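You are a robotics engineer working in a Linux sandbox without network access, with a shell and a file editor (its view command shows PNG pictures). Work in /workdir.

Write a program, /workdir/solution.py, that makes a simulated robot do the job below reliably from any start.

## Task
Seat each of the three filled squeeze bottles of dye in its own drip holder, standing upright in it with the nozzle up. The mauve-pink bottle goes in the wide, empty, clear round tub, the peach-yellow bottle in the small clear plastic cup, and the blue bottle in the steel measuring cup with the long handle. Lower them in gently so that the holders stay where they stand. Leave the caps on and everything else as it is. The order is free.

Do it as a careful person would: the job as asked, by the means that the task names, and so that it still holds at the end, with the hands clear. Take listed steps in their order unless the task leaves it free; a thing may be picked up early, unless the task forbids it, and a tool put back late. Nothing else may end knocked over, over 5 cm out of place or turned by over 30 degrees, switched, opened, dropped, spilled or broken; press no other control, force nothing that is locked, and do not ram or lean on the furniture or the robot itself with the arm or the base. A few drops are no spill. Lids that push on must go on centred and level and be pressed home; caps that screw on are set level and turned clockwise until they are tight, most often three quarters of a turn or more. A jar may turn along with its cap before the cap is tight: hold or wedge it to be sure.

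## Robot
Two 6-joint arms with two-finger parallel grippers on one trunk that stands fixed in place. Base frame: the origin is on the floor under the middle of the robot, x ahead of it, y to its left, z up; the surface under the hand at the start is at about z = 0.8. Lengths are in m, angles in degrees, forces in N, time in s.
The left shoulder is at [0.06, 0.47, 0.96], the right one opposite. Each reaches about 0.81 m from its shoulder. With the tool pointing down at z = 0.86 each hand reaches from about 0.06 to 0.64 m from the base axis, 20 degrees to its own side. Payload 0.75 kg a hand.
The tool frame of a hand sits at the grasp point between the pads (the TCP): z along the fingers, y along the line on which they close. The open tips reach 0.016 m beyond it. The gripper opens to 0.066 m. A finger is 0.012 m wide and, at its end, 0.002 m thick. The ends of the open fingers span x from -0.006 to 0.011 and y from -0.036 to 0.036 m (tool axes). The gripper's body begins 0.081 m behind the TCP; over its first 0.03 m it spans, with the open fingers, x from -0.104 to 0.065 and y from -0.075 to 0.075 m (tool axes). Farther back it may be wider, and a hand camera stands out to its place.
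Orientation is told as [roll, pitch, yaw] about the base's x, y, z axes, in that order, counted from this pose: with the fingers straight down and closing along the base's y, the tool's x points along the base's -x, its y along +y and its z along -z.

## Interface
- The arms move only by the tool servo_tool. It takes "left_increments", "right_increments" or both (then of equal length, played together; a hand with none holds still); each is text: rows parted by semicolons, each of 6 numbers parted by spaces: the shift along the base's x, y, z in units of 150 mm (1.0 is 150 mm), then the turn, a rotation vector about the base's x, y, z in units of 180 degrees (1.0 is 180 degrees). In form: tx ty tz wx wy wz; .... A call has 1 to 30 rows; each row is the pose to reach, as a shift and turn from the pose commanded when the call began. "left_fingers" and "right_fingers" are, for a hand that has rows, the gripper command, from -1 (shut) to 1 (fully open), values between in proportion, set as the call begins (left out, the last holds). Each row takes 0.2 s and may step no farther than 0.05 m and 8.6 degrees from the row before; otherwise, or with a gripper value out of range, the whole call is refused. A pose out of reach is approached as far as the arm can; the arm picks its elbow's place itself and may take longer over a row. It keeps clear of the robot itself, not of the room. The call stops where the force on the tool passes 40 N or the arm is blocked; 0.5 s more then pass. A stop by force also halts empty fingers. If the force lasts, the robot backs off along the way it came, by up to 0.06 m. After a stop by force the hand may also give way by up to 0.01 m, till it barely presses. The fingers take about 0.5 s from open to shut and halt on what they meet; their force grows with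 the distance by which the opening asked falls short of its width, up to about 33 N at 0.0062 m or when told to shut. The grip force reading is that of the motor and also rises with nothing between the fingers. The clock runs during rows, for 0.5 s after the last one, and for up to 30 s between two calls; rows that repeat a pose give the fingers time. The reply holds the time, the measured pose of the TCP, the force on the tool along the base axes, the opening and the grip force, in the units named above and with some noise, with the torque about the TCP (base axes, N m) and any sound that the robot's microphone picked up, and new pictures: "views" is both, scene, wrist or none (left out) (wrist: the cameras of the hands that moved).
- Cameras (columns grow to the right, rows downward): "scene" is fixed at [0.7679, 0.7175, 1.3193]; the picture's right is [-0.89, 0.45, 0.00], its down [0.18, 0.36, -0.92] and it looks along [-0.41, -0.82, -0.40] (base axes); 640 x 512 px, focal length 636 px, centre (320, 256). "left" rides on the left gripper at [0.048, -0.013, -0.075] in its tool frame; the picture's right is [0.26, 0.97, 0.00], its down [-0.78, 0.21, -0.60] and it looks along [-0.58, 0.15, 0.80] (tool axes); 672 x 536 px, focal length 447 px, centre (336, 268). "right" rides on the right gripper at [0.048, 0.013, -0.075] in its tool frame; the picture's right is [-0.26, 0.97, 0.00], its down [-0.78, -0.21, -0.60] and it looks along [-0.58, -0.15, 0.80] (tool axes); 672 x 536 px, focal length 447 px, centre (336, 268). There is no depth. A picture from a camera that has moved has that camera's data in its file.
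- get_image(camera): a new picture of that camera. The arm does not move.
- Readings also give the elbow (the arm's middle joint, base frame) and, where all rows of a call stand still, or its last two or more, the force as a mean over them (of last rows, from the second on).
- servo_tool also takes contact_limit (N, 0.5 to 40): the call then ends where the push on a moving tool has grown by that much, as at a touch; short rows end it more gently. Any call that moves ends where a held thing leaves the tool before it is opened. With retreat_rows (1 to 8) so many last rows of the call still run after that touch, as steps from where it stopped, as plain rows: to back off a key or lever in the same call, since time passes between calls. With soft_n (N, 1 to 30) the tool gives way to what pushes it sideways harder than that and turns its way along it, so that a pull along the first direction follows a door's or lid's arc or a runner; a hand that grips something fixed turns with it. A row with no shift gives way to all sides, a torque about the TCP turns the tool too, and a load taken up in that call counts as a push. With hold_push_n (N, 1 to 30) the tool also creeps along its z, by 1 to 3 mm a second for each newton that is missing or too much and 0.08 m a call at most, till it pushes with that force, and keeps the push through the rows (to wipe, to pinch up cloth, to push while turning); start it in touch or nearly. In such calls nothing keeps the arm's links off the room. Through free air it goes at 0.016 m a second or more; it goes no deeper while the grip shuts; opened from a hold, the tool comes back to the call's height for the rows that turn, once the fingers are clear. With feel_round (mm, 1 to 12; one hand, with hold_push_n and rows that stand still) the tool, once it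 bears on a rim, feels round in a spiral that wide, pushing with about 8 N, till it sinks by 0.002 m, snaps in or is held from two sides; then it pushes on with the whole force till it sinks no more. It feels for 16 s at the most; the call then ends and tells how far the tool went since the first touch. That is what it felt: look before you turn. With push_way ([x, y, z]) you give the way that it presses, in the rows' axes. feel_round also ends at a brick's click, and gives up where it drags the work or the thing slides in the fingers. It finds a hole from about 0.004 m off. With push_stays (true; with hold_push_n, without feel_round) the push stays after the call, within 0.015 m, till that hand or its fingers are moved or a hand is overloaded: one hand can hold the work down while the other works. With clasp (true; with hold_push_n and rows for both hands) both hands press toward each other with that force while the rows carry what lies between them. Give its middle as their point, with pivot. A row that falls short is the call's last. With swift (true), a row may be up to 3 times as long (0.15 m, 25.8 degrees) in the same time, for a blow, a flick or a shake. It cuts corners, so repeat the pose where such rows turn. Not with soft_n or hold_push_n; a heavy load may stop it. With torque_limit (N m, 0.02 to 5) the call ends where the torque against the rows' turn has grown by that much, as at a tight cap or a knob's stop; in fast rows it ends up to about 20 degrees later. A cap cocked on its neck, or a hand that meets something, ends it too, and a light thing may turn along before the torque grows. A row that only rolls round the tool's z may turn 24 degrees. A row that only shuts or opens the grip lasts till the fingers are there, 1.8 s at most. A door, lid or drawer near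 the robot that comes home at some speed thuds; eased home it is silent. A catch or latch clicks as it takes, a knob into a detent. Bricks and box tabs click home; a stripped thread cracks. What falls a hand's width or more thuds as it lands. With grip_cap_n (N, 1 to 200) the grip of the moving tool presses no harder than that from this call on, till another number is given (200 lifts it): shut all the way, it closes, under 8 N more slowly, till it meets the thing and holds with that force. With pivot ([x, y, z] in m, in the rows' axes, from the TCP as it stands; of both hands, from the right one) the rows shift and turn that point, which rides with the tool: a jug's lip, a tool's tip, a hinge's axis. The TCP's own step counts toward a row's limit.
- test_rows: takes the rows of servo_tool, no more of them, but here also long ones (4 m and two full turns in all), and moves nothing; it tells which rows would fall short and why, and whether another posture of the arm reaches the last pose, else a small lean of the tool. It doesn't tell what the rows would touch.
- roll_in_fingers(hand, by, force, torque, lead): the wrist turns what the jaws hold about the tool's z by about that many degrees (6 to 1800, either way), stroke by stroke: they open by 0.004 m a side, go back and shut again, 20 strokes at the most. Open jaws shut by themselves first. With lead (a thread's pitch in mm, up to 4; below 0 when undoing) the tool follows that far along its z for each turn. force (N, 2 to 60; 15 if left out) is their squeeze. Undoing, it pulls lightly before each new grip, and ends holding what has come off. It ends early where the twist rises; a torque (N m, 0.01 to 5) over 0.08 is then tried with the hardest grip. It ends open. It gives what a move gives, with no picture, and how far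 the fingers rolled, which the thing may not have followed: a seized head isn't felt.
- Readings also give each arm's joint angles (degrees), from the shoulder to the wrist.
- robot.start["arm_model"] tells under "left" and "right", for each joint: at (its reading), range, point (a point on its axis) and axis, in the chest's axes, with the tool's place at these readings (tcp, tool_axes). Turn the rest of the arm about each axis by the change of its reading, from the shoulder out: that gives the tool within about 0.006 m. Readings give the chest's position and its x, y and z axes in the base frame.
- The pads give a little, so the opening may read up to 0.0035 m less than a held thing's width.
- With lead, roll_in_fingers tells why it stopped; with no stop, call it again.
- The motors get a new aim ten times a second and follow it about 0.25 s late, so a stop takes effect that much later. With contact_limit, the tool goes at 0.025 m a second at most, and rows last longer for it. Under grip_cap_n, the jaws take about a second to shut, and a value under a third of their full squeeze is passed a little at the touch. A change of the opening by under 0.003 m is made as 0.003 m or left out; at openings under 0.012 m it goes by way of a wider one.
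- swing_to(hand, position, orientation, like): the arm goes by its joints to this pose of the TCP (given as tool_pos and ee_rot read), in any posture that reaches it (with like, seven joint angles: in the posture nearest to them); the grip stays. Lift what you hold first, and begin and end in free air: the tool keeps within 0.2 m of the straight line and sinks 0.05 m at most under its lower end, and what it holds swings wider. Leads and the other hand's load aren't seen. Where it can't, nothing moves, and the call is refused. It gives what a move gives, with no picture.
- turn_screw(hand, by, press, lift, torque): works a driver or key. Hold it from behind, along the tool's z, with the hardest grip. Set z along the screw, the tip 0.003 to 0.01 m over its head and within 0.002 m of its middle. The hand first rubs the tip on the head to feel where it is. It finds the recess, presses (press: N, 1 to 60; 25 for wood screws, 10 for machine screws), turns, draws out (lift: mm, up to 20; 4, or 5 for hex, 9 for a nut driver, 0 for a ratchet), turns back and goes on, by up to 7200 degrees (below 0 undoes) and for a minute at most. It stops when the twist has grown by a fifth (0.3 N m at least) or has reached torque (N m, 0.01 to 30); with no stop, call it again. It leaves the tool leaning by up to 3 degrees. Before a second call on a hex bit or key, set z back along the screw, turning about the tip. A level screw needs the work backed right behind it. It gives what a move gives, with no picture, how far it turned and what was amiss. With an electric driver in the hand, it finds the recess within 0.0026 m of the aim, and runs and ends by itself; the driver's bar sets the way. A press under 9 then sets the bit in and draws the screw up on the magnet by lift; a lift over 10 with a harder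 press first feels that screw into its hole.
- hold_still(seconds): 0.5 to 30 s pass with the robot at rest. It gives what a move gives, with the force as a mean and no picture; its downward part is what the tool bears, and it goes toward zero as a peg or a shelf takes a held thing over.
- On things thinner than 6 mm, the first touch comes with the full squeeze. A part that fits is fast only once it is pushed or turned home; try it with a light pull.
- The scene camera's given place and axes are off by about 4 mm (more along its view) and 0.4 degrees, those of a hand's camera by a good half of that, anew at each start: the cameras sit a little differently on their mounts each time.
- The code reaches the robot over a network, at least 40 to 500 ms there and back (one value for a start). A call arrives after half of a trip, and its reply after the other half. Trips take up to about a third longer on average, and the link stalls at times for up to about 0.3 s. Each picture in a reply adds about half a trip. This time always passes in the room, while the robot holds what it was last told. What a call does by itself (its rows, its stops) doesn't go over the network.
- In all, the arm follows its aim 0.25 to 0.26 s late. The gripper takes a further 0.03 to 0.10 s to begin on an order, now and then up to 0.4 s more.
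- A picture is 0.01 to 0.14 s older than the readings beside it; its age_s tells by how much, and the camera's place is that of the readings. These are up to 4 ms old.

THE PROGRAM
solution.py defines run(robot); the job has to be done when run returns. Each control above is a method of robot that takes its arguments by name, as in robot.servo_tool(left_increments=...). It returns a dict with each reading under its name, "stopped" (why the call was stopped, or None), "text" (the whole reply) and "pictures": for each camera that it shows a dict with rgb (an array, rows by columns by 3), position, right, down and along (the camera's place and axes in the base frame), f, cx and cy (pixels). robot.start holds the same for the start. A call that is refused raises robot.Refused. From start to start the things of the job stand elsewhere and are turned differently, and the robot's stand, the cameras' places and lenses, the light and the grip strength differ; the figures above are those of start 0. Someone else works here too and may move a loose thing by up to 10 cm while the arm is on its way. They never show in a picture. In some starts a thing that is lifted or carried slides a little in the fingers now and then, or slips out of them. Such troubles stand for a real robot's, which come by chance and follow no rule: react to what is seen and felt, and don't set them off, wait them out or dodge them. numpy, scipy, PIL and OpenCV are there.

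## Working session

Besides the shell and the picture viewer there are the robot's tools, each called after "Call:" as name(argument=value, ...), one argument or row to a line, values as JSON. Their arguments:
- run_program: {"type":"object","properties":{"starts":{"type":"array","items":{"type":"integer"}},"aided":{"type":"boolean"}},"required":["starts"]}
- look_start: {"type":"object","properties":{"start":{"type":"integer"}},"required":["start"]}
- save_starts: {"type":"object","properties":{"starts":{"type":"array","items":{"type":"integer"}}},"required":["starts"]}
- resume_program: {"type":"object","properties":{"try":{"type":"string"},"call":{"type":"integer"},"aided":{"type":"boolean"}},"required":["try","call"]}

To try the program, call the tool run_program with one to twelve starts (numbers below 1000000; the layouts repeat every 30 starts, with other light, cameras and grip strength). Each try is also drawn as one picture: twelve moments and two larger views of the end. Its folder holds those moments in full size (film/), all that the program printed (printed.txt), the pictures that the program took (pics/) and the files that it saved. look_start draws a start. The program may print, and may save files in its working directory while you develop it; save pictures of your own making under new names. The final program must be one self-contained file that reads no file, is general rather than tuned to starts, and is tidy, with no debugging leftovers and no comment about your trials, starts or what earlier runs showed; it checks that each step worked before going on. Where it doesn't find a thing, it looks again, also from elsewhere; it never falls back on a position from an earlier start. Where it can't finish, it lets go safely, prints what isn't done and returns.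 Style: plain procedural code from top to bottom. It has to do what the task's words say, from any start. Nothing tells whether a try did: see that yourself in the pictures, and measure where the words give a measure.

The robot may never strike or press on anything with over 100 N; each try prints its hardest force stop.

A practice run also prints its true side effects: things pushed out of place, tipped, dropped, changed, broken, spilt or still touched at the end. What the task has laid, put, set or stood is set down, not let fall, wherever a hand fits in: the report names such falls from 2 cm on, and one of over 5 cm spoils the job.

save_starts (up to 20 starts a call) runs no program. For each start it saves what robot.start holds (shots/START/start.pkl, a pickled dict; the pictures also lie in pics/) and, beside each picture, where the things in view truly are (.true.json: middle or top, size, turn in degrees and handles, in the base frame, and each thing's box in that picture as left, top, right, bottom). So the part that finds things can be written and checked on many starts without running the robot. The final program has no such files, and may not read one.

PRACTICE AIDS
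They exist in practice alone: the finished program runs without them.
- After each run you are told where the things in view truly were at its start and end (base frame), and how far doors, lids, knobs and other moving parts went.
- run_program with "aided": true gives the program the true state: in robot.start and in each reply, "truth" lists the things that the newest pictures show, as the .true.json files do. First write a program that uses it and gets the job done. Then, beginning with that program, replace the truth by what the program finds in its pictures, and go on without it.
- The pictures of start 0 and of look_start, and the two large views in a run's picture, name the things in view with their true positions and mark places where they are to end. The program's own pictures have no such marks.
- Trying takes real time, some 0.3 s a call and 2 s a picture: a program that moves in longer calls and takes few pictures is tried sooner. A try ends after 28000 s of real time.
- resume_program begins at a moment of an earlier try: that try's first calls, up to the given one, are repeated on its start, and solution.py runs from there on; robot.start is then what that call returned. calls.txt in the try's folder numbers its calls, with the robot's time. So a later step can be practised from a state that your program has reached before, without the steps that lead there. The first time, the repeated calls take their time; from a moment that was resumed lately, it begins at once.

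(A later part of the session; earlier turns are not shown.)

```bash
cd /workdir && ls -la . src dev && cat build.sh && cat src/p1.py
```

```text
.:
total 104
drwxr-xr-x 10 agent agent  4096 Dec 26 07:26 .
drwxr-xr-x 22 root  root   4096 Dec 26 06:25 ..
drwxr-xr-x  2 agent agent  4096 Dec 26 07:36 __pycache__
-rwxr-xr-x  1 agent agent   344 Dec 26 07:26 build.sh
drwxr-xr-x  2 agent agent  4096 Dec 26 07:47 dev
drwxr-xr-x  2 agent agent  4096 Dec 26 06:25 pics
drwxr-xr-x 41 agent agent  4096 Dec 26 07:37 runs
drwxr-xr-x 22 agent agent  4096 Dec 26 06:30 shots
-rw-r--r--  1 agent agent 58592 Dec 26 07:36 solution.py
drwxr-xr-x  2 agent agent  4096 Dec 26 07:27 src
drwxr-xr-x  3 agent agent  4096 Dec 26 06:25 start0
drwxr-xr-x  2 agent agent  4096 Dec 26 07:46 view

dev:
total 234832
drwxr-xr-x  2 agent agent      4096 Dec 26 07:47 .
drwxr-xr-x 10 agent agent      4096 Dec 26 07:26 ..
-rw-r--r--  1 agent agent 120029088 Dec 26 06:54 cal.pkl
-rw-r--r--  1 agent agent 120249865 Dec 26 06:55 cal2.pkl
-rw-r--r--  1 agent agent       963 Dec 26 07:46 calls.py
-rw-r--r--  1 agent agent       664 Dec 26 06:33 common.py
-rw-r--r--  1 agent agent     54309 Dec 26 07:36 core.py
-rw-r--r--  1 agent agent      3001 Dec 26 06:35 exp1.py
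-rw-r--r--  1 agent agent      1669 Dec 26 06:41 exp2.py
-rw-r--r--  1 agent agent      1138 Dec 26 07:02 exp3.py
-rw-r--r--  1 agent agent       851 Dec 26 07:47 forces.py
-rw-r--r--  1 agent agent      2118 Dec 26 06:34 kin.py
-rw-r--r--  1 agent agent      6995 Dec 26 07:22 layouts.pkl
-rw-r--r--  1 agent agent       633 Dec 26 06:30 mont.py
-rw-r--r--  1 agent agent      1591 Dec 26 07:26 plan_t.py
-rw-r--r--  1 agent agent       481 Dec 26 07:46 slides.py
-rw-r--r--  1 agent agent       692 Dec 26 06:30 summ.py
-rw-r--r--  1 agent agent      2400 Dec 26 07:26 surv.py
-rw-r--r--  1 agent agent       791 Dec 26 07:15 surv2.py
-rw-r--r--  1 agent agent       561 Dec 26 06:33 t1.py
-rw-r--r--  1 agent agent       631 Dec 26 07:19 t10.py
-rw-r--r--  1 agent agent       647 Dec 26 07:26 t11.py
-rw-r--r--  1 agent agent       910 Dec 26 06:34 t2.py
-rw-r--r--  1 agent agent       352 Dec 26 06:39 t3.py
-rw-r--r--  1 agent agent       783 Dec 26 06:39 t4.py
-rw-r--r--  1 agent agent       566 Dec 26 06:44 t5.py
-rw-r--r--  1 agent agent       420 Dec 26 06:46 t6.py
-rw-r--r--  1 agent agent      2776 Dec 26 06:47 t7.py
-rw-r--r--  1 agent agent       346 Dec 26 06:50 t8.py
-rw-r--r--  1 agent agent      2504 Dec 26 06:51 t9.py
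-rw-r--r--  1 agent agent      5834 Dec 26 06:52 vis0.py
-rw-r--r--  1 agent agent      4281 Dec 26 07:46 wrap.py

src:
total 68
drwxr-xr-x  2 agent agent  4096 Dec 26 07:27 .
drwxr-xr-x 10 agent agent  4096 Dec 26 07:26 ..
-rw-r--r--  1 agent agent  7690 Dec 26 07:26 p1.py
-rw-r--r--  1 agent agent 22713 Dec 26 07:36 p2.py
-rw-r--r--  1 agent agent 10940 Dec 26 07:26 p3.py
-rw-r--r--  1 agent agent 12966 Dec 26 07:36 p4.py
#!/bin/bash
cd /workdir
python3 - "$@" <<'PY'
import sys,glob
parts=[open(f).read().strip('\n') for f in sorted(glob.glob('src/p*.py'))]
text='\n\n\n'.join(parts)+'\n'
open('dev/core.py','w').write(text)
open('solution.py','w').write(text+''.join(open(f).read() for f in sys.argv[1:]))
PY
python3 -m py_compile solution.py && wc -l dev/core.py
"""Seat three squeeze bottles of dye upright in their drip holders.

Bottles and holders are found by matching their outlines in the pictures.  One
Kalman filter holds their places together with the errors of the cameras and of
the arms' joints, so that every picture also calibrates the robot.  Each bottle
is gripped by its upper body, carried over its holder and lowered in steps while
the free hand's camera and the scene camera watch.

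Lengths are in metres and angles in radians.  A pose is a pair (position, axes);
a twist is a small turn and shift (three numbers each) of a pose.
"""
from functools import cache
from itertools import permutations
from types import SimpleNamespace as Record

import cv2
import numpy as np
from scipy.ndimage import maximum_filter
from scipy.spatial.distance import cdist
from scipy.spatial.transform import Rotation

DEG = np.pi / 180
UP = np.array([0.0, 0.0, 1.0])
TABLE = 0.8
HOLDER_OF = {"mauve bottle": "tub", "yellow bottle": "clear cup", "blue bottle": "steel cup"}
OTHER = {"left": "right", "right": "left"}


# ---------------------------------------------------------------- the arms

SHOULDER = {"left": np.array([0.06, 0.47, 0.96]), "right": np.array([0.06, -0.47, 0.96])}
UPPER_ARM, FOREARM, HAND = 0.3059, 0.300, 0.1998
CRANK = 11.31 * DEG  # the upper arm leans this much at a shoulder reading of zero


def turn(vector):
    """Rotation matrices of rotation vectors."""
    return Rotation.from_rotvec(vector).as_matrix()


def turn_of(matrix):
    """Rotation vectors of rotation matrices."""
    return Rotation.from_matrix(matrix).as_rotvec()


def about(axis, angle):
    """Rotation matrices of angles about one axis."""
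    angle, cross = np.asarray(angle)[..., None, None], skew(axis)
    return np.eye(3) + np.sin(angle) * cross + (1 - np.cos(angle)) * (cross @ cross)


def about_y(angle):
    return about([0.0, 1.0, 0.0], angle)


def about_z(angle):
    return about(UP, angle)


def skew(v):
    return np.array([[0, -v[2], v[1]], [v[2], 0, -v[0]], [-v[1], v[0], 0]])


def unit(v):
    return v / np.maximum(np.linalg.norm(v, axis=-1, keepdims=True), 1e-12)


def heading_of(v):
    return np.arctan2(v[..., 1], v[..., 0])


def compose(outer, inner):
    return outer[0] + outer[1] @ inner[0], outer[1] @ inner[1]


def inverse(pose):
    return -pose[0] @ pose[1], pose[1].T


def tool_axes(heading, pitch):
    """Axes of a hand that points along `heading`, `pitch` below level, its jaws level."""
    return about_z(heading) @ about_y(pitch + np.pi / 2)


def solve_arm(hand, pos, axes):
    """Joint angles, elbow and wrist for tool poses; poses out of reach give a straight arm."""
    wrist = pos - HAND * axes[..., 2]
    span = wrist - SHOULDER[hand]
    cosine = ((span ** 2).sum(-1) - UPPER_ARM ** 2 - FOREARM ** 2) / (2 * UPPER_ARM * FOREARM)
    bend = np.arccos(np.clip(cosine, -1, 1))
    waist = heading_of(span)
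    lean = (np.arctan2(np.hypot(span[..., 0], span[..., 1]), span[..., 2])
            - np.arctan2(FOREARM * np.sin(bend), UPPER_ARM + FOREARM * np.cos(bend)))
    forearm = about_z(waist) @ about_y(lean + bend)
    rest = np.swapaxes(forearm, -1, -2) @ axes
    joints = np.stack([waist, lean - CRANK, bend + CRANK,
                       np.arctan2(rest[..., 1, 2], rest[..., 0, 2]),
                       np.arccos(np.clip(rest[..., 2, 2], -1, 1)),
                       np.arctan2(rest[..., 2, 1], -rest[..., 2, 0])], -1)
    return joints, wrist - FOREARM * forearm[..., 2], wrist


def arm_error_map(hand, pose):
    """Twist of the tool for each of an arm's errors: six joint offsets and the tool's own twist."""
    pos, axes = pose
    joints, elbow, wrist = solve_arm(hand, pos, axes)
    forearm = about_z(joints[0]) @ about_y(joints[1] + joints[2])
    hinge = forearm[:, 1]
    wrist_hinge = (forearm @ about_z(joints[3]))[:, 1]
    spins = np.array([UP, hinge, hinge, forearm[:, 2], wrist_hinge, axes[:, 2]])
    pivots = np.array([SHOULDER[hand], SHOULDER[hand], elbow, wrist, wrist, wrist])
    by_joints = np.vstack([spins.T, np.cross(spins, pos - pivots).T])
    return np.hstack([by_joints, np.kron(np.eye(2), axes)])


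def arm_balls(hand, pos, axes, gap=0.066):
    """Centres and radii of balls that cover the fingers, the gripper and the arm."""
    half = gap / 2
    parts = [(x, side * (half + y), z, r) for side in (-1, 1) for x, y, z, r in (
        (0.002, 0.002, 0.010, 0.007), (0.002, 0.005, -0.005, 0.009), (0.0, 0.009, -0.025, 0.013),
        (0.0, 0.014, -0.048, 0.018), (0.0, 0.018, -0.072, 0.022))]
    parts += [(x, y, -0.103, 0.024) for x in (-0.02, 0.02) for y in (-0.053, -0.018, 0.018, 0.053)]
    parts += [(0.050, 0.013 if hand == "right" else -0.013, -0.085, 0.018),
              (-0.085, 0.0, -0.112, 0.032), (-0.05, 0.0, -0.135, 0.03),
              (0.0, 0.0, -0.14, 0.042), (0.0, 0.0, -0.18, 0.04)]
    parts = np.array(parts)
    _, elbow, wrist = solve_arm(hand, pos, axes)
    share = np.linspace(0, 1, 7)[:, None]
    wrist, elbow = wrist[..., None, :], elbow[..., None, :]
    centres = np.concatenate([pos[..., None, :] + parts[:, :3] @ np.swapaxes(axes, -1, -2),
                              wrist + share * (elbow - wrist),
                              elbow + share[1:5] * (SHOULDER[hand] - elbow)], -2)
    return centres, np.r_[parts[:, 3], np.full(11, 0.038)]


# ---------------------------------------------------------------- the filter
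#
# A belief is a pair (mean, covariance) of all unknown errors.  A body is a
# nominal pose plus the linear map from some of those errors to its twist.

SCENE_DOUBT = np.r_[np.full(3, 0.45 * DEG), np.full(3, 0.005)]
ARM_BIAS = np.r_[0, 0, -1.0 * DEG, np.zeros(9)]
ARM_DOUBT = np.r_[np.array([1.1, 0.8, 1.0, 3.0, 2.0, 2.2, 0.3, 0.3, 0.3]) * DEG, np.full(3, 0.004)]
PLAY_DOUBT = np.r_[np.full(3, 0.3 * DEG), np.full(3, 0.002)]
STANDING_DOUBT = np.array([0.6 * DEG, 0.6 * DEG, 0, 0.008, 0.008, 0.0007])
RELEASED_DOUBT = np.array([1.5 * DEG, 1.5 * DEG, 0, 0.003, 0.003, 0.002])
SLIDE_DOUBT = np.array([0.5 * DEG, 2 * DEG, 0, 0.0015, 0.0005, 0.004])  # in the bottle's axes, y across the jaws


def extend(belief, doubt, start=0.0, parent=None, share=0.0):
    """Add unknowns, optionally as a share of older ones; returns the belief and their slots."""
    mean, cov = belief
    old, new = len(mean), len(doubt)
    link = np.zeros((new, old))
    if parent is not None:
        link[np.arange(new), parent] = share
    across = link @ cov
    cov = np.block([[cov, across.T], [across, across @ link.T + np.diag(np.square(doubt))]])
    return (np.r_[mean, link @ mean + start], cov), np.arange(old, old + new)


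def free_body(belief, pose, doubt):
    """Add a body whose twist is an unknown of its own."""
    belief, slots = extend(belief, doubt)
    return belief, Record(pos=pose[0], axes=pose[1], slots=slots, map=np.eye(6))


def shift_pivot(offset):
    """Matrix that restates a twist for a point `offset` away."""
    return np.block([[np.eye(3), np.zeros((3, 3))], [-skew(offset), np.eye(3)]])


def riding_on(body, pos, axes):
    """A body at another nominal pose that shares the errors of `body`."""
    return Record(pos=pos, axes=axes, slots=body.slots, map=shift_pivot(pos - body.pos) @ body.map)


def pose_of(body, mean):
    twist = body.map @ mean[body.slots]
    return body.pos + twist[3:], turn(twist[:3]) @ body.axes


def relative_map(thing, camera, mean):
    """Map from all unknowns to the twist of a thing as the camera sees it."""
    result = np.zeros((6, len(mean)))
    offset = pose_of(thing, mean)[0] - pose_of(camera, mean)[0]
    result[:, thing.slots] += thing.map
    result[:, camera.slots] -= shift_pivot(offset) @ camera.map
    return result
```

```bash
cd /workdir && cat src/p2.py
```

```text
# ---------------------------------------------------------------- outlines in pictures

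EDGE, LINE, RED = 0, 1, 2  # what an outline point shows
WALL, RING, UNDERSIDE, TOPSIDE, SPOT = range(5)  # how it lies on the thing
CHANCE = 0.25  # a response that speaks neither for a match nor against it


def wall(r0, h0, r1, h1, count):
    slope = (r1 - r0) / (h1 - h0)
    return [(WALL, EDGE, r0 + slope * (h - h0), h, slope, side, 1)
            for h in np.linspace(h0, h1, count) for side in (-1, 1)]


def ring(radius, height, count):
    return [(RING, LINE, radius, height, 0, a, 1) for a in np.arange(count) * 2 * np.pi / count]


def arc(lie, radius, height, count):
    return [(lie, EDGE, radius, height, 0, a, 1) for a in np.linspace(-1.15, 1.15, count)]


def red_spot(height, weight):
    return [(SPOT, RED, 0, height, 0, 0, weight)]


def shape(radius, height, points):
    """A thing that is round about its axis, with the points of its outline."""
    lie, shows, r, h, slope, angle, weight = np.array(points, np.float32).T
    return Record(radius=radius, height=height, lie=lie, shows=shows, r=r, h=h,
                  slope=slope, angle=angle, weight=weight / np.abs(weight).sum())


BOTTLE = shape(0.0245, 0.209,
               wall(0.0243, 0.008, 0.0242, 0.137, 14) + arc(UNDERSIDE, 0.0243, 0.0027, 9)
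               + wall(0.0161, 0.161, 0.0161, 0.170, 3) + arc(UNDERSIDE, 0.0158, 0.1583, 3)
               + arc(TOPSIDE, 0.0162, 0.1723, 2) + wall(0.0045, 0.182, 0.0039, 0.191, 2)
               + wall(0.005, 0.2, 0.005, 0.206, 2) + arc(TOPSIDE, 0.0048, 0.2089, 3)
               + red_spot(0.203, 8))
SHAPES = {
    "clear cup": shape(0.038, 0.080, wall(0.0282, 0.006, 0.0352, 0.068, 7) + ring(0.0368, 0.079, 30)
                       + arc(UNDERSIDE, 0.0279, 0.0018, 9)),
    "steel cup": shape(0.040, 0.052, wall(0.0357, 0.006, 0.0368, 0.038, 5) + ring(0.0393, 0.0513, 30)
                       + arc(UNDERSIDE, 0.0357, 0.0006, 9)),
    "tub": shape(0.081, 0.092, wall(0.0574, 0.006, 0.0678, 0.056, 6) + ring(0.0747, 0.0918, 24)
                 + ring(0.079, 0.0845, 25) + arc(UNDERSIDE, 0.0567, 0.002, 9)
                 + red_spot(0.02, -5) + red_spot(0.04, -5) + red_spot(0.06, -5)),
}

# What the open fingers cover in the left hand's picture; the right one is its mirror image.
FINGER_SHADES = [[(0, 124), (202, 119), (205, 188), (22, 536), (0, 536)],
                 [(490, 194), (672, 287), (672, 536), (514, 536), (459, 238)]]
OPEN_VIEW = 9.0


def shape_of(name):
    return SHAPES.get(name, BOTTLE)


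def finger_shade(camera, size):
    """Depth picture that is zero where a hand's own fingers are."""
    depth = np.full(size, OPEN_VIEW, np.float32)
    if camera != "scene":
        cv2.fillPoly(depth, [np.array(corners) for corners in FINGER_SHADES], 0.0)
    return np.ascontiguousarray(depth[:, ::-1]) if camera == "right" else depth


def features(rgb):
    """Sharp and blurred maps of gradient products, curvature and redness."""
    image = cv2.GaussianBlur(rgb.astype(np.float32), (0, 0), 0.8)
    gx, gy = cv2.Sobel(image, -1, 1, 0) / 8, cv2.Sobel(image, -1, 0, 1) / 8
    redness = (image[..., 0] - image[..., 1:].max(2)) / (image[..., 0] + 10)
    redness = np.clip((redness - 0.3) / 0.2, 0, 1)
    sharp = np.dstack([(gx * gx).mean(2), (gx * gy).mean(2), (gy * gy).mean(2), redness])
    grey = cv2.GaussianBlur(image.mean(2), (0, 0), 0.75)
    curvature = np.dstack([cv2.Sobel(grey, -1, i, 2 - i) / -4 for i in (2, 1, 0)])
    blurred = cv2.GaussianBlur(sharp, (0, 0), 2.5) * 2
    return Record(sharp=sharp, curvature=curvature, blurred=blurred)


def sample(image, pixels, mode=cv2.INTER_LINEAR):
    """Values of a picture at a table (rows x columns x 2) of places; zero outside it."""
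    return cv2.remap(image, (pixels - 0.5).astype(np.float32), None, mode)


def to_pixels(view, points):
    return view.focal * points[..., :2] / np.maximum(points[..., 2:], 1e-3) + view.centre


def outline(view, eye, form, feet, spines):
    """Points (camera axes), pixels and picture normals of a shape at many places."""
    feet = ((feet - eye[0]) @ eye[1]).astype(np.float32)
    spines = (spines @ eye[1]).astype(np.float32)
    eye_height = -(feet * spines).sum(1, keepdims=True)
    toward = -feet - eye_height * spines
    eye_distance = np.linalg.norm(toward, axis=1, keepdims=True) + 1e-6
    toward /= eye_distance
    frame = np.stack([toward, np.cross(spines, toward), spines], 1)

    on_wall = form.lie == WALL
    grazing = (form.r + form.slope * (eye_height - form.h)) / eye_distance
    far_side = np.where(eye_height > form.h, form.lie == TOPSIDE, form.lie == UNDERSIDE)
    cos = np.where(on_wall, np.minimum(grazing, 0.95), np.cos(form.angle) * (1 - 2 * far_side.astype(np.float32)))
    sin = np.where(on_wall, form.angle * np.sqrt(1 - np.minimum(cos * cos, 1)), np.sin(form.angle))
    exists = np.where(on_wall, grazing < 0.95, (form.lie != UNDERSIDE) | far_side | (cos > grazing))

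    points = feet[:, None] + np.stack([form.r * cos, form.r * sin, form.h + 0 * cos], -1) @ frame
    tangents = np.stack([np.where(on_wall, form.slope * cos, -sin), np.where(on_wall, form.slope * sin, cos),
                         on_wall + 0 * cos], -1) @ frame
    along = tangents[..., :2] * points[..., 2:] - points[..., :2] * tangents[..., 2:]
    normals = along[..., ::-1] * (np.float32([1, -1]) / (np.hypot(along[..., :1], along[..., 1:]) + 1e-9))
    return points, to_pixels(view, points), normals, exists


def in_sight(depth, points, pixels):
    return (points[..., 2] > 0.03) & (sample(depth, pixels, cv2.INTER_NEAREST) > points[..., 2])


def contrast(view, pixels, normals, shows, blurred=False):
    """How strongly the picture shows an edge or a bright line across each normal, and its redness."""
    nx, ny = normals[..., 0], normals[..., 1]
    xx, xy, yy = nx * nx, 2 * nx * ny, ny * ny
    t = sample(view.maps.blurred if blurred else view.maps.sharp, pixels)
    across = np.maximum(t[..., 0] * xx + t[..., 1] * xy + t[..., 2] * yy, 0)
    strength = np.sqrt(across) - np.sqrt(np.maximum(t[..., 0] + t[..., 2] - across, 0))
    if not blurred and (shows == LINE).any():
        c = sample(view.maps.curvature, pixels)
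        across = c[..., 0] * xx + c[..., 1] * xy + c[..., 2] * yy
        strength = np.where(shows == LINE, 2 * (across - np.abs(c[..., 0] + c[..., 2] - across)), strength)
    return np.maximum(strength, 0), np.minimum(t[..., 3], 1)


def evidence(view, eye, depth, form, feet, spines, blurred=False):
    """For many places of a shape: how far the picture speaks for it, and the share that is in sight."""
    points, pixels, normals, exists = outline(view, eye, form, feet, spines)
    seen = exists & in_sight(depth, points, pixels)
    strength, redness = contrast(view, pixels, normals, form.shows, blurred)
    response = np.where(form.shows == RED, redness, strength / (strength + 3))
    neutral = np.where(form.weight > 0, CHANCE + 0.1 * blurred, 0)
    return ((response - neutral) * seen) @ form.weight, seen @ np.maximum(form.weight, 0)


def thing_balls(name, pose):
    """Balls that fill a thing, if it hides what lies behind it."""
    if shape_of(name) is BOTTLE:
        heights = np.r_[np.arange(0.015, 0.14, 0.012), 0.165]
        radii = np.r_[np.full(len(heights) - 1, 0.025), 0.018]
    elif name == "steel cup":
        heights, radii = np.array([0.02]), np.array([0.035])
    else:
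        heights, radii = np.zeros(0), np.zeros(0)
    return pose[0] + heights[:, None] * pose[1][:, 2], radii


def shade(view, eye, balls):
    """Depth picture of whatever may hide a thing from a view."""
    depth = np.full(view.fingers.shape, OPEN_VIEW, np.float32)
    centres = (np.vstack([b[0] for b in balls]) - eye[0]) @ eye[1]
    radii = np.concatenate([b[1] for b in balls])
    pixels = to_pixels(view, centres)
    for i in np.argsort(-centres[:, 2]):
        if centres[i, 2] > radii[i] and np.abs(pixels[i]).max() < 3000:
            size = int(view.focal * radii[i] / centres[i, 2] + 2)
            cv2.circle(depth, (int(pixels[i, 0]), int(pixels[i, 1])), size, float(centres[i, 2]), -1)
    return np.minimum(depth, view.fingers)


def shade_for(world, mean, view, name):
    """The shade cast by the arms and by all known things but the one named."""
    things = [thing_balls(n, pose_of(body, mean)) for n, body in world.things.items() if n != name]
    return shade(view, pose_of(view.body, mean), view.arms + things)


# ---------------------------------------------------------------- fitting and finding

MATCH = 0.08  # least evidence per share in sight that counts as a match


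def model_doubt(foot, eye):
    """Covariance of the part of a thing's twist that a picture cannot pin down."""
    sight = 0.005 * (foot - eye[0])
    doubt = np.diag(np.r_[np.full(3, 0.25 * DEG), np.full(3, 0.0003)] ** 2)
    doubt[3:, 3:] += np.outer(sight, sight)
    return doubt


def best_twist(world, view, eye, depth, form, pose, spread):
    """Search the likely twists of a thing, coarsely and then finely, for the best outline."""
    root = np.linalg.cholesky(spread)
    foot, spine = pose[0], pose[1][:, 2]

    def rate(draws, blurred):
        twists = draws @ root.T
        spines = unit(spine + np.cross(twists[:, :3], spine))
        value = evidence(view, eye, depth, form, foot + twists[:, 3:], spines, blurred)[0]
        return value - 0.002 * (draws ** 2).sum(1)

    blur = view.focal * np.sqrt(np.trace(spread[3:, 3:]) / 3) / np.linalg.norm(foot - eye[0])
    draws = world.random.normal(size=(int(np.clip(25 * blur ** 2, 200, 6000)), 6)) * 1.15
    draws[0] = 0
    values, step = rate(draws, blur > 5), 0.5
    while step * blur > 0.4:
        draws = draws[np.argsort(-values)[:20]]
        draws = np.vstack([draws, np.repeat(draws, 15, 0) + step * world.random.normal(size=(300, 6))])
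        values, step = rate(draws, step * blur > 3.5), step * 0.65
    return root @ draws[values.argmax()]


def edge_pull(view, eye, depth, form, foot, spine, reach):
    """Normal equations for the twist that moves an outline onto the nearest edges."""
    points, pixels, normals, exists = (a[0] for a in outline(view, eye, form, foot[None], spine[None]))
    steps = np.arange(-reach, reach + 0.01, 0.25)
    probes = pixels[:, None] + steps[:, None] * normals[:, None]
    strength = contrast(view, probes, normals[:, None], form.shows[:, None])[0]
    peak = (strength * np.exp(-0.7 * (steps / reach) ** 2)).argmax(1)
    height, shift = strength.max(1), steps[peak]
    usable = (exists & in_sight(depth, points[None], pixels[None])[0] & (form.shows != RED)
              & (np.abs(shift) < reach) & (height > 1))
    weight = usable * height / (height + 3) / (0.8 + shift ** 2)
    rate = np.c_[normals, -(normals * points[:, :2]).sum(1) / points[:, 2]] * view.focal / points[:, 2:]
    rate = rate @ eye[1].T
    rows = np.c_[np.cross(points @ eye[1].T + eye[0] - foot, rate), rate]
    return rows.T @ (rows * weight[:, None]), rows.T @ (weight * shift)


def fit_view(world, belief, view, name, body):
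    """Match a thing in one view; returns the updated belief, the evidence and the share in sight."""
    mean, cov = belief
    form, eye, pose = shape_of(name), pose_of(view.body, mean), pose_of(body, mean)
    depth = shade_for(world, mean, view, name)
    share = evidence(view, eye, depth, form, pose[0][None], pose[1][None, :, 2])[1][0]
    if share < 0.25:
        return belief, 0.0, 0.0
    relative = relative_map(body, view.body, mean)
    linked, floor = cov @ relative.T, model_doubt(pose[0], eye)
    spread = relative @ linked + floor
    pull = np.linalg.solve(spread, best_twist(world, view, eye, depth, form, pose, spread))
    for reach in (3, 2, 2, None):
        guess, slack = mean + linked @ pull, floor @ pull
        eye, pose = pose_of(view.body, guess), pose_of(body, guess)
        foot, spine = pose[0] + slack[3:], turn(slack[:3]) @ pose[1][:, 2]
        if reach:
            stiffness, force = edge_pull(view, eye, depth, form, foot, spine, reach)
            blend = np.linalg.inv(np.eye(6) + stiffness @ spread)
            pull = blend @ (force + stiffness @ spread @ pull)
    value, share = (a[0] for a in evidence(view, eye, depth, form, foot[None], spine[None]))
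    surprise = pull @ spread @ pull
    value -= 0.002 * surprise
    if share < 0.25 or value < MATCH * share or surprise > 36:
        return belief, min(value, 0.5 * MATCH * share), share
    cov = cov - linked @ blend @ stiffness @ linked.T
    return (guess, (cov + cov.T) / 2), value, share


def fit(world, belief, views, name, body):
    """Try a thing's body against several views, those that show it best first."""
    def promise(view):
        eye, pose = pose_of(view.body, belief[0]), pose_of(body, belief[0])
        share = evidence(view, eye, view.fingers, shape_of(name), pose[0][None], pose[1][None, :, 2])[1][0]
        return share + (view.camera == "scene")

    trial = Record(belief=belief, body=body, value=0.0, share=0.0, cameras=[])
    for view in sorted(views, key=promise, reverse=True):
        before = trial.belief
        trial.belief, value, share = fit_view(world, before, view, name, body)
        trial.value, trial.share = trial.value + value, trial.share + share
        if trial.belief is not before:
            trial.cameras.append(view.camera)
    return trial


def taken(world, name, feet):
    """Whether places are ruled out for a thing because another one stands there."""
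    form, result = shape_of(name), np.zeros(feet.shape[:-1], bool)
    for other in world.things:
        if other != name and (shape_of(other) is BOTTLE) == (form is BOTTLE):
            apart = np.linalg.norm(feet - where(world, other)[0], axis=-1)
            result |= apart < form.radius + shape_of(other).radius - 0.015
    return result


def likely_spots(world, views, name, low, high, count):
    """The places within a rectangle where the views speak most for a standing thing."""
    mean, cov = world.belief
    pitch = 0.005 if np.max(high - low) > 0.4 else 0.003
    grid = np.stack(np.meshgrid(np.arange(low[0], high[0], pitch), np.arange(low[1], high[1], pitch)), -1)
    feet = np.c_[grid.reshape(-1, 2), np.full(grid[..., 0].size, TABLE)]
    form, total = shape_of(name), np.zeros(grid.shape[:2])
    for view in views:
        eye, depth = pose_of(view.body, mean), shade_for(world, mean, view, name)
        middles = (feet + UP * form.height / 2 - eye[0]) @ eye[1]
        off_centre = np.abs(to_pixels(view, middles) - view.centre) / view.centre
        framed = np.flatnonzero((middles[:, 2] > 0.05) & (off_centre.max(1) < 1.3))
        values = np.zeros(len(feet))
        for part in np.array_split(framed, len(framed) // 3000 + 1):
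            if len(part):
                values[part] = evidence(view, eye, depth, form, feet[part], np.tile(UP, (len(part), 1)), True)[0]
        drift = riding_on(view.body, eye[0] + 0.4 * eye[1][:, 2], eye[1])
        drift = np.sqrt(np.trace((drift.map @ cov[np.ix_(drift.slots, drift.slots)] @ drift.map.T)[3:, 3:]))
        cells = 1 + 2 * int(np.ceil((0.002 if view.camera == "scene" else 0.7 * drift) / pitch))
        total += maximum_filter(values.reshape(total.shape), cells) + 0.1 * values.reshape(total.shape)
    total = np.where(taken(world, name, feet), -np.inf, total.ravel())
    spots = []
    for _ in range(count):
        best = total.argmax()
        if not spots or total[best] > 0.3 * spots[0][1]:
            spots.append((feet[best], total[best]))
        total[np.linalg.norm(feet - feet[best], axis=1) < 0.02] = -np.inf
    return [foot for foot, _ in spots]


def search(world, views, name, low, high, count=3):
    """The best fit of a standing thing within a rectangle."""
    trials = []
    for foot in likely_spots(world, views, name, low, high, count):
        belief, body = free_body(world.belief, (foot, np.eye(3)), STANDING_DOUBT)
        trials.append(fit(world, belief, views, name, body))
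        if taken(world, name, pose_of(body, trials[-1].belief[0])[0]):
            trials[-1].value = 0.0
    return max(trials, key=lambda trial: trial.value)


def convincing(trial, least=0.15):
    return trial.value > max(least, 0.2 * trial.share)


def accept(world, name, trial):
    world.belief, world.things[name] = trial.belief, trial.body


def where(world, name):
    return pose_of(world.things[name], world.belief[0])


def dye_colour(world, views, name, pose):
    """Mean tint of the dye in a bottle: positive for yellow, negative for blue, near zero for mauve."""
    tints = []
    for view in views:
        eye = pose_of(view.body, world.belief[0])
        side = unit(np.cross(pose[1][:, 2], pose[0] - eye[0]))
        points = np.array([[pose[0] + h * pose[1][:, 2] + s * side
                            for h in np.arange(0.02, 0.125, 0.01) for s in (-0.012, 0, 0.012)]])
        points = (points - eye[0]) @ eye[1]
        pixels = to_pixels(view, points)
        seen = in_sight(shade_for(world, world.belief[0], view, name), points, pixels)
        if seen.mean() > 0.4:
            colours = sample(view.rgb, pixels)[seen].astype(float)
            tints.append(np.median((colours[:, 0] - colours[:, 2]) / (colours[:, 0] + colours[:, 2] + 10)))
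    return np.mean(tints) if tints else np.nan


# ---------------------------------------------------------------- readings and views

def new_world(robot):
    """Everything that the program knows."""
    world = Record(robot=robot, things={}, hands={}, random=np.random.default_rng(0))
    pictures = robot.start["pictures"]
    world.belief, world.scene = free_body((np.zeros(0), np.zeros((0, 0))), camera_pose(pictures["scene"]), SCENE_DOUBT)
    for hand in SHOULDER:
        world.belief, errors = extend(world.belief, ARM_DOUBT, ARM_BIAS)
        world.hands[hand] = Record(errors=errors, play=None, joints=None, holds=None, load=None)
    take_readings(world, robot.start)
    for hand, arm in world.hands.items():
        arm.mount = compose(inverse(arm.reading), camera_pose(pictures[hand]))
        arm.lens = lens_of(hand, pictures[hand])
    return world


def lens_of(camera, picture):
    return Record(camera=camera, focal=float(picture["f"]), centre=np.float32([picture["cx"], picture["cy"]]),
                  fingers=finger_shade(camera, picture["rgb"].shape[:2]))


def camera_pose(picture):
    axes = np.array([picture["right"], picture["down"], picture["along"]], float).T
    return np.array(picture["position"], float), Rotation.from_matrix(axes).as_matrix()


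def take_readings(world, reply):
    for hand, arm in world.hands.items():
        turned = Rotation.from_euler("xyz", reply[hand + "_ee_rot"], degrees=True).as_matrix()
        arm.reading = np.array(reply[hand + "_tool_pos"], float), turned @ tool_axes(0.0, np.pi / 2)
        arm.gap = reply[hand + "_finger_gap"]


def renew_play(world, hand):
    """Let the part of an arm's error that its joint offsets do not explain drift with its travel."""
    arm = world.hands[hand]
    joints = solve_arm(hand, *arm.reading)[0]
    share = 0.0 if arm.play is None else 0.97 * np.exp(-np.linalg.norm(joints - arm.joints) / (40 * DEG))
    world.belief, arm.play = extend(world.belief, PLAY_DOUBT * np.sqrt(1 - share ** 2), 0.0, arm.play, share)
    arm.joints = joints


def hand_body(world, hand, reading=None):
    """The tool as it truly stands when the arm reads a pose (by default its present one)."""
    arm = world.hands[hand]
    reading = reading or arm.reading
    return Record(pos=reading[0], axes=reading[1], slots=np.r_[arm.errors, arm.play],
                  map=np.hstack([arm_error_map(hand, reading), np.eye(6)]))


def hand_pose(world, hand):
    return pose_of(hand_body(world, hand), world.belief[0])


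def renew_grip(world, hand):
    """Let a held bottle ride on the hand, allowing for a slide in the fingers since the last look."""
    arm, tool = world.hands[hand], hand_body(world, hand)
    world.belief, arm.slide = extend(world.belief, SLIDE_DOUBT, 0.0, arm.slide, 1.0)
    body = riding_on(tool, *compose(arm.reading, arm.grip))
    by_slide = shift_pivot(body.pos - tool.pos) @ np.kron(np.eye(2), body.axes)
    body.slots, body.map = np.r_[body.slots, arm.slide], np.hstack([body.map, by_slide])
    world.things[arm.holds] = body


def make_views(world, pictures):
    """Views of pictures that were taken at the present readings."""
    for hand, arm in world.hands.items():
        renew_play(world, hand)
        if arm.holds:
            renew_grip(world, hand)
    views = []
    for camera, picture in pictures.items():
        view = lens_of(camera, picture)
        view.body = world.scene if camera == "scene" else riding_on(hand_body(world, camera), *camera_pose(picture))
        view.rgb = np.ascontiguousarray(picture["rgb"])
        view.maps = features(view.rgb)
        view.arms = [arm_balls(h, *hand_pose(world, h), world.hands[h].gap) for h in SHOULDER if h != camera]
        views.append(view)
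    return views


def look(world, cameras):
    take_readings(world, world.robot.hold_still(seconds=0.5))
    return make_views(world, {camera: world.robot.get_image(camera=camera)["pictures"][camera] for camera in cameras})


def track(world, views, name):
    """Match a thing where it was, or else nearby in case it was moved or has slid; returns the better trial."""
    body = world.things[name]
    trial = fit(world, world.belief, views, name, body)
    if trial.share > 0.5 and trial.value < 0.33 * trial.share:
        if name in standing_places(world):
            foot = where(world, name)[0][:2]
            moved = search(world, views, name, foot - 0.12, foot + 0.12)
        else:
            mean, cov = world.belief[0], world.belief[1].copy()
            cov[body.slots[-6:], body.slots[-6:]] += (5 * SLIDE_DOUBT) ** 2
            moved = fit(world, (mean, cov), views, name, body)
        if convincing(moved, 0.25) and moved.value > 1.3 * trial.value + 0.05:
            trial = moved
    accept(world, name, trial)
    return trial


def watch(world, cameras):
    """Update all places from new pictures; returns the trial of each thing."""
    views, standing = look(world, cameras), standing_places(world)
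    trials = {name: track(world, views, name) for name in sorted(world.things, key=lambda name: name not in standing)}
    for hand, arm in world.hands.items():
        if arm.holds:
            arm.load = compose(inverse(hand_pose(world, hand)), where(world, arm.holds))
    return trials


def standing_places(world):
    """Where the things are that no hand holds."""
    held = [arm.holds for arm in world.hands.values()]
    return {name: where(world, name)[0] for name in world.things if name not in held}
```

```bash
cd /workdir && cat src/p3.py
```

```text
# ---------------------------------------------------------------- planning

GRIP_HEIGHT = 0.118  # of the grasp point above a bottle's bottom
CARRY_HEIGHT = 0.125  # of a carried bottle's bottom above the table
STANDOFF = 0.10
PITCHES = np.arange(45, 19, -5) * DEG  # any steeper, and the nozzle would meet the gripper's body
JOINT_LOW = np.array([-165, -98, 27, -160, 10, -165]) * DEG
JOINT_HIGH = np.array([165, 67, 160, 160, 123, 165]) * DEG
JOINT_COMFORT = np.array([20, 8, 25, 60, 22, 30]) * DEG
LEAST_GAP, GOOD_GAP = 0.006, 0.045
NO_BALLS = np.zeros((0, 3)), np.zeros(0)


def raised(pose, height):
    return pose[0] + height * UP, pose[1]


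def backed(pose, distance):
    return pose[0] - distance * pose[1][..., 2], pose[1]


def between(start, goal, shares):
    """Poses along the straight way from one pose to another."""
    shares = np.asarray(shares)[:, None]
    return start[0] + shares * (goal[0] - start[0]), turn(shares * turn_of(goal[1] @ start[1].T)) @ start[1]


def length(start, goal):
    """Distance between two poses; a turn counts as the arc that the wrist makes."""
    return np.hypot(np.linalg.norm(goal[0] - start[0]), HAND * np.linalg.norm(turn_of(goal[1] @ start[1].T)))


def sweep(poses, step=0.015):
    """Closely spaced poses along a chain of poses."""
    legs = [between(a, b, np.linspace(0, 1, int(length(a, b) / step) + 2)) for a, b in zip(poses, poses[1:])]
    return tuple(np.concatenate(parts) for parts in zip(*legs))


def room_for(world, places, balls=NO_BALLS, load=None):
    """What an arm has to keep clear of, and the pose in its hand of a bottle that it carries.

    Things are upright posts.  Unlisted things within the work area are no higher than a tub;
    beyond it they may be as high as a jug.
    """
    posts = [(*foot[:2], radius, TABLE + height) for name, foot in places.items() for radius, height in (
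        [(0.025, 0.172), (0.008, 0.212)] if shape_of(name) is BOTTLE else [(SHAPES[name].radius, SHAPES[name].height)])]
    known = all(name in world.things for name in HOLDER_OF)
    far = max([where(world, name)[0][0] for name in world.things], default=0.6) + 0.10
    return Record(posts=np.array(posts).reshape(-1, 4), balls=balls, load=load, far=far,
                  floor=TABLE + (0.075 if known else 0.21))


def loaded_balls(hand, pos, axes, load):
    """Balls that cover an arm and the bottle in its hand."""
    centres, radii = arm_balls(hand, pos, axes)
    if load is None:
        return centres, radii
    inside, sizes = thing_balls("bottle", load)
    return np.concatenate([centres, pos[..., None, :] + inside @ np.swapaxes(axes, -1, -2)], -2), np.r_[radii, sizes]


def clearance(hand, pos, axes, room):
    """Least distance of an arm and its load from everything in the room."""
    centres, radii = loaded_balls(hand, pos, axes, room.load)
    x, y, z = (centres[..., i, None] for i in range(3))
    aside = np.hypot(x - room.posts[:, 0], y - room.posts[:, 1]) - room.posts[:, 2]
    aside, above = np.concatenate([aside, room.far - x], -1), z - np.r_[room.posts[:, 3], TABLE + 0.27]
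    from_posts = np.where(np.minimum(aside, above) > 0, np.hypot(aside, above), np.maximum(aside, above))
    gaps = np.minimum(from_posts.min(-1), z[..., 0] - room.floor)
    if len(room.balls[1]):
        apart = cdist(centres.reshape(-1, 3), room.balls[0]) - room.balls[1]
        gaps = np.minimum(gaps, apart.min(1).reshape(gaps.shape) - 0.025)
    return (gaps - radii).min(-1)


def strain(world, hand, pos, axes, room):
    """How near poses come to joint limits and obstacles (0 at ease, 1 at the limit), and their joints."""
    errors = world.belief[0][world.hands[hand].errors]
    joints = solve_arm(hand, pos - axes @ errors[9:], axes)[0] - errors[:6]
    by_joints = 1 - np.minimum(joints - JOINT_LOW, JOINT_HIGH - joints) / JOINT_COMFORT
    by_gap = (GOOD_GAP - clearance(hand, pos, axes, room)) / (GOOD_GAP - LEAST_GAP)
    both = np.maximum(np.concatenate([by_joints, by_gap[..., None]], -1), 0)
    return both.max(-1), (both ** 2) @ np.r_[np.full(6, 0.5), 1.5], joints


def way_cost(world, hand, pos, axes, room, allowed=1.0):
    """Cost of ways through closely spaced poses; infinite where they cannot be taken."""
    worst, costs, joints = strain(world, hand, pos, axes, room)
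    steps = np.abs(np.diff(joints, axis=-2)).max(-1)
    cost = 0.5 * costs.max(-1) + 0.5 * costs.mean(-1) + 0.15 * steps.sum(-1)
    return np.where((worst.max(-1) > allowed) | (steps.max(-1) > 30 * DEG), np.inf, cost)


def route(world, hand, start, goal, room):
    """Cost and poses of the cheapest way to a goal: straight, or over one or two poses between."""
    allowed = max(1.0, *(strain(world, hand, *end, room)[0] + 0.05 for end in (start, goal)))

    def rated(*vias):
        poses = [start, *vias, goal]
        cost = way_cost(world, hand, *sweep(poses), room, allowed) + 0.05 * len(vias)
        return cost + sum(map(length, poses, poses[1:])), poses[1:]

    def detour(share):
        pos, axes = (a[0] for a in between(start, goal, [share]))
        shift = world.random.normal(size=3) * world.random.choice([0.04, 0.08, 0.14])
        shift[2] = abs(shift[2]) if room.load is None or world.random.random() < 0.3 else 0.0
        dip = world.random.uniform(0, 0.5) * (room.load is None)
        return pos + shift, about_z(world.random.normal() * 0.3) @ turn(dip * axes[:, 1]) @ axes

    ways = [rated()]
    for height in (0.06, 0.12, 0.2):
        level = min(start[0][2], goal[0][2]) + height
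        above = [raised(end, level - end[0][2]) for end in (start, goal) if end[0][2] < level - 0.02]
        ways.append(rated(*above))
    for tried in range(400):
        if tried in (0, 60) and min(cost for cost, _ in ways) < length(start, goal) + (2.5 if tried else 0.7):
            break
        shares = world.random.uniform(0.2, 0.8, 1) if tried % 2 else world.random.uniform(0, 0.4, 2) + [0, 0.6]
        ways.append(rated(*map(detour, shares)))
    return min(ways, key=lambda way: way[0])


def stances(world, hand, hold, foot, room):
    """Costs and poses, cheapest first, in which a hand can take or leave a bottle standing at `foot`.

    `hold` is the hand's pose relative to the bottle.
    """
    swerves = np.arange(-80, 81, 8) * DEG
    spins = about_z(heading_of(foot - SHOULDER[hand]) - heading_of(hold[1][:, 2]) + swerves)
    pos, axes = foot + spins @ hold[0], spins @ hold[1]
    way = [backed((pos, axes), d)[0] for d in np.linspace(STANDOFF, 0, 6)]
    way += [pos + h * UP for h in np.linspace(0.02, CARRY_HEIGHT, 6)]
    costs = way_cost(world, hand, np.stack(way, 1), np.stack([axes] * len(way), 1), room) + 0.1 * np.abs(swerves)
    return [(costs[i], (pos[i], axes[i])) for i in np.argsort(costs) if np.isfinite(costs[i])]


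def transfers(world, bottle, target, places):
    """Ways to take a bottle and stand it at a target, cheapest first, not yet checked for the carry."""
    room = room_for(world, {name: foot for name, foot in places.items() if name != bottle})
    found = []
    for hand in SHOULDER:
        for pitch in PITCHES:
            hold = GRIP_HEIGHT * UP, tool_axes(0.0, pitch)
            for take_cost, take in stances(world, hand, hold, places[bottle], room)[:8:2]:
                for leave_cost, leave in stances(world, hand, hold, target, room)[:8:2]:
                    twist = np.ptp([solve_arm(hand, *pose)[0][3] for pose in (take, leave)])
                    found.append(Record(bottle=bottle, hand=hand, take=take, leave=leave, load=inverse(hold),
                                        cost=take_cost + leave_cost + 0.3 * twist + 0.5 * (PITCHES[0] - pitch)))
    return sorted(found, key=lambda plan: plan.cost)


def with_carry(world, plans, places):
    """The best of several transfers, counting its carry; None if none can be carried out."""
    done = []
    for plan in plans[:24]:
        room = room_for(world, {name: foot for name, foot in places.items() if name != plan.bottle}, load=plan.load)
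        cost, plan.carry = route(world, plan.hand, raised(plan.take, CARRY_HEIGHT), raised(plan.leave, CARRY_HEIGHT), room)
        if np.isfinite(cost):
            done.append((plan.cost + cost, plan))
        if len(done) == 3:
            break
    return min(done, key=lambda pair: pair[0])[1] if done else None


def next_transfer(world, waiting):
    """The first transfer of the order in which the bottles are least in each other's way."""
    places = standing_places(world)

    @cache
    def options(bottle, seated):
        after = {**places, **{name: places[HOLDER_OF[name]] for name in seated}}
        return transfers(world, bottle, places[HOLDER_OF[bottle]], after)

    def order_cost(order):
        steps = [options(bottle, frozenset(order[:i])) for i, bottle in enumerate(order)]
        return sum(plans[0].cost if plans else 100 - i for i, plans in enumerate(steps))

    orders = sorted(permutations(waiting), key=order_cost)
    for bottle in dict.fromkeys(order[0] for order in orders):
        plan = with_carry(world, options(bottle, frozenset()), places)
        if plan:
            return plan
    return None


def lookouts(world, hand, foot, hiders, room):
    """Poses, best first, from which a hand's camera sees a spot on the table and the space above it."""
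    arm = world.hands[hand]
    swerve, dip, distance, aside, down = world.random.uniform(
        [-60 * DEG, 25 * DEG, 0.28, -15 * DEG, 15 * DEG], [60 * DEG, 55 * DEG, 0.62, 15 * DEG, 45 * DEG], (1500, 5)).T
    bearing = heading_of(foot - SHOULDER[hand]) + swerve
    axes = tool_axes(bearing + aside, dip + down)
    pos = foot + 0.08 * UP - distance[:, None] * tool_axes(bearing, dip)[..., 2] - axes @ arm.mount[0]
    pos[0], axes[0] = hand_pose(world, hand)
    eyes = pos + axes @ arm.mount[0]

    marks = foot + np.vstack([about_z(np.arange(6) * np.pi / 3) @ [0.04, 0, 0.06], np.outer([0, 0.1, 0.15, 0.2, 0.26], UP)])
    rays = marks - eyes[:, None]
    points = rays @ axes @ arm.mount[1]
    framed = in_sight(cv2.erode(arm.lens.fingers, np.ones((25, 25))), points, to_pixels(arm.lens, points))
    offsets = hiders[0] - eyes[:, None]
    along = unit(rays) @ np.swapaxes(offsets, 1, 2)
    crossed = (offsets ** 2).sum(-1)[:, None] - along ** 2 < (hiders[1] + 0.005) ** 2
    hidden = (crossed & (along < np.linalg.norm(rays, axis=-1, keepdims=True))).any(-1)
    across = np.abs(np.sin(heading_of(foot - eyes) - heading_of(foot - world.scene.pos)))
    worth = 2 * (framed & ~hidden).mean(1) + 0.4 * across - 2 * np.linalg.norm(rays[:, 0], axis=-1)
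    worth[0] += 0.3

    worth[strain(world, hand, pos, axes, room_for(world, {}))[0] > 0.9] = -np.inf
    best = np.argsort(-worth)[:250]
    worst, costs = np.array([strain(world, hand, pos[i], axes[i], room)[:2] for i in best]).T
    worth = np.where(worst < 0.8, worth[best] - costs, -np.inf)
    return [(pos[best[i]], axes[best[i]]) for i in np.argsort(-worth)[:5] if np.isfinite(worth[i])]
```

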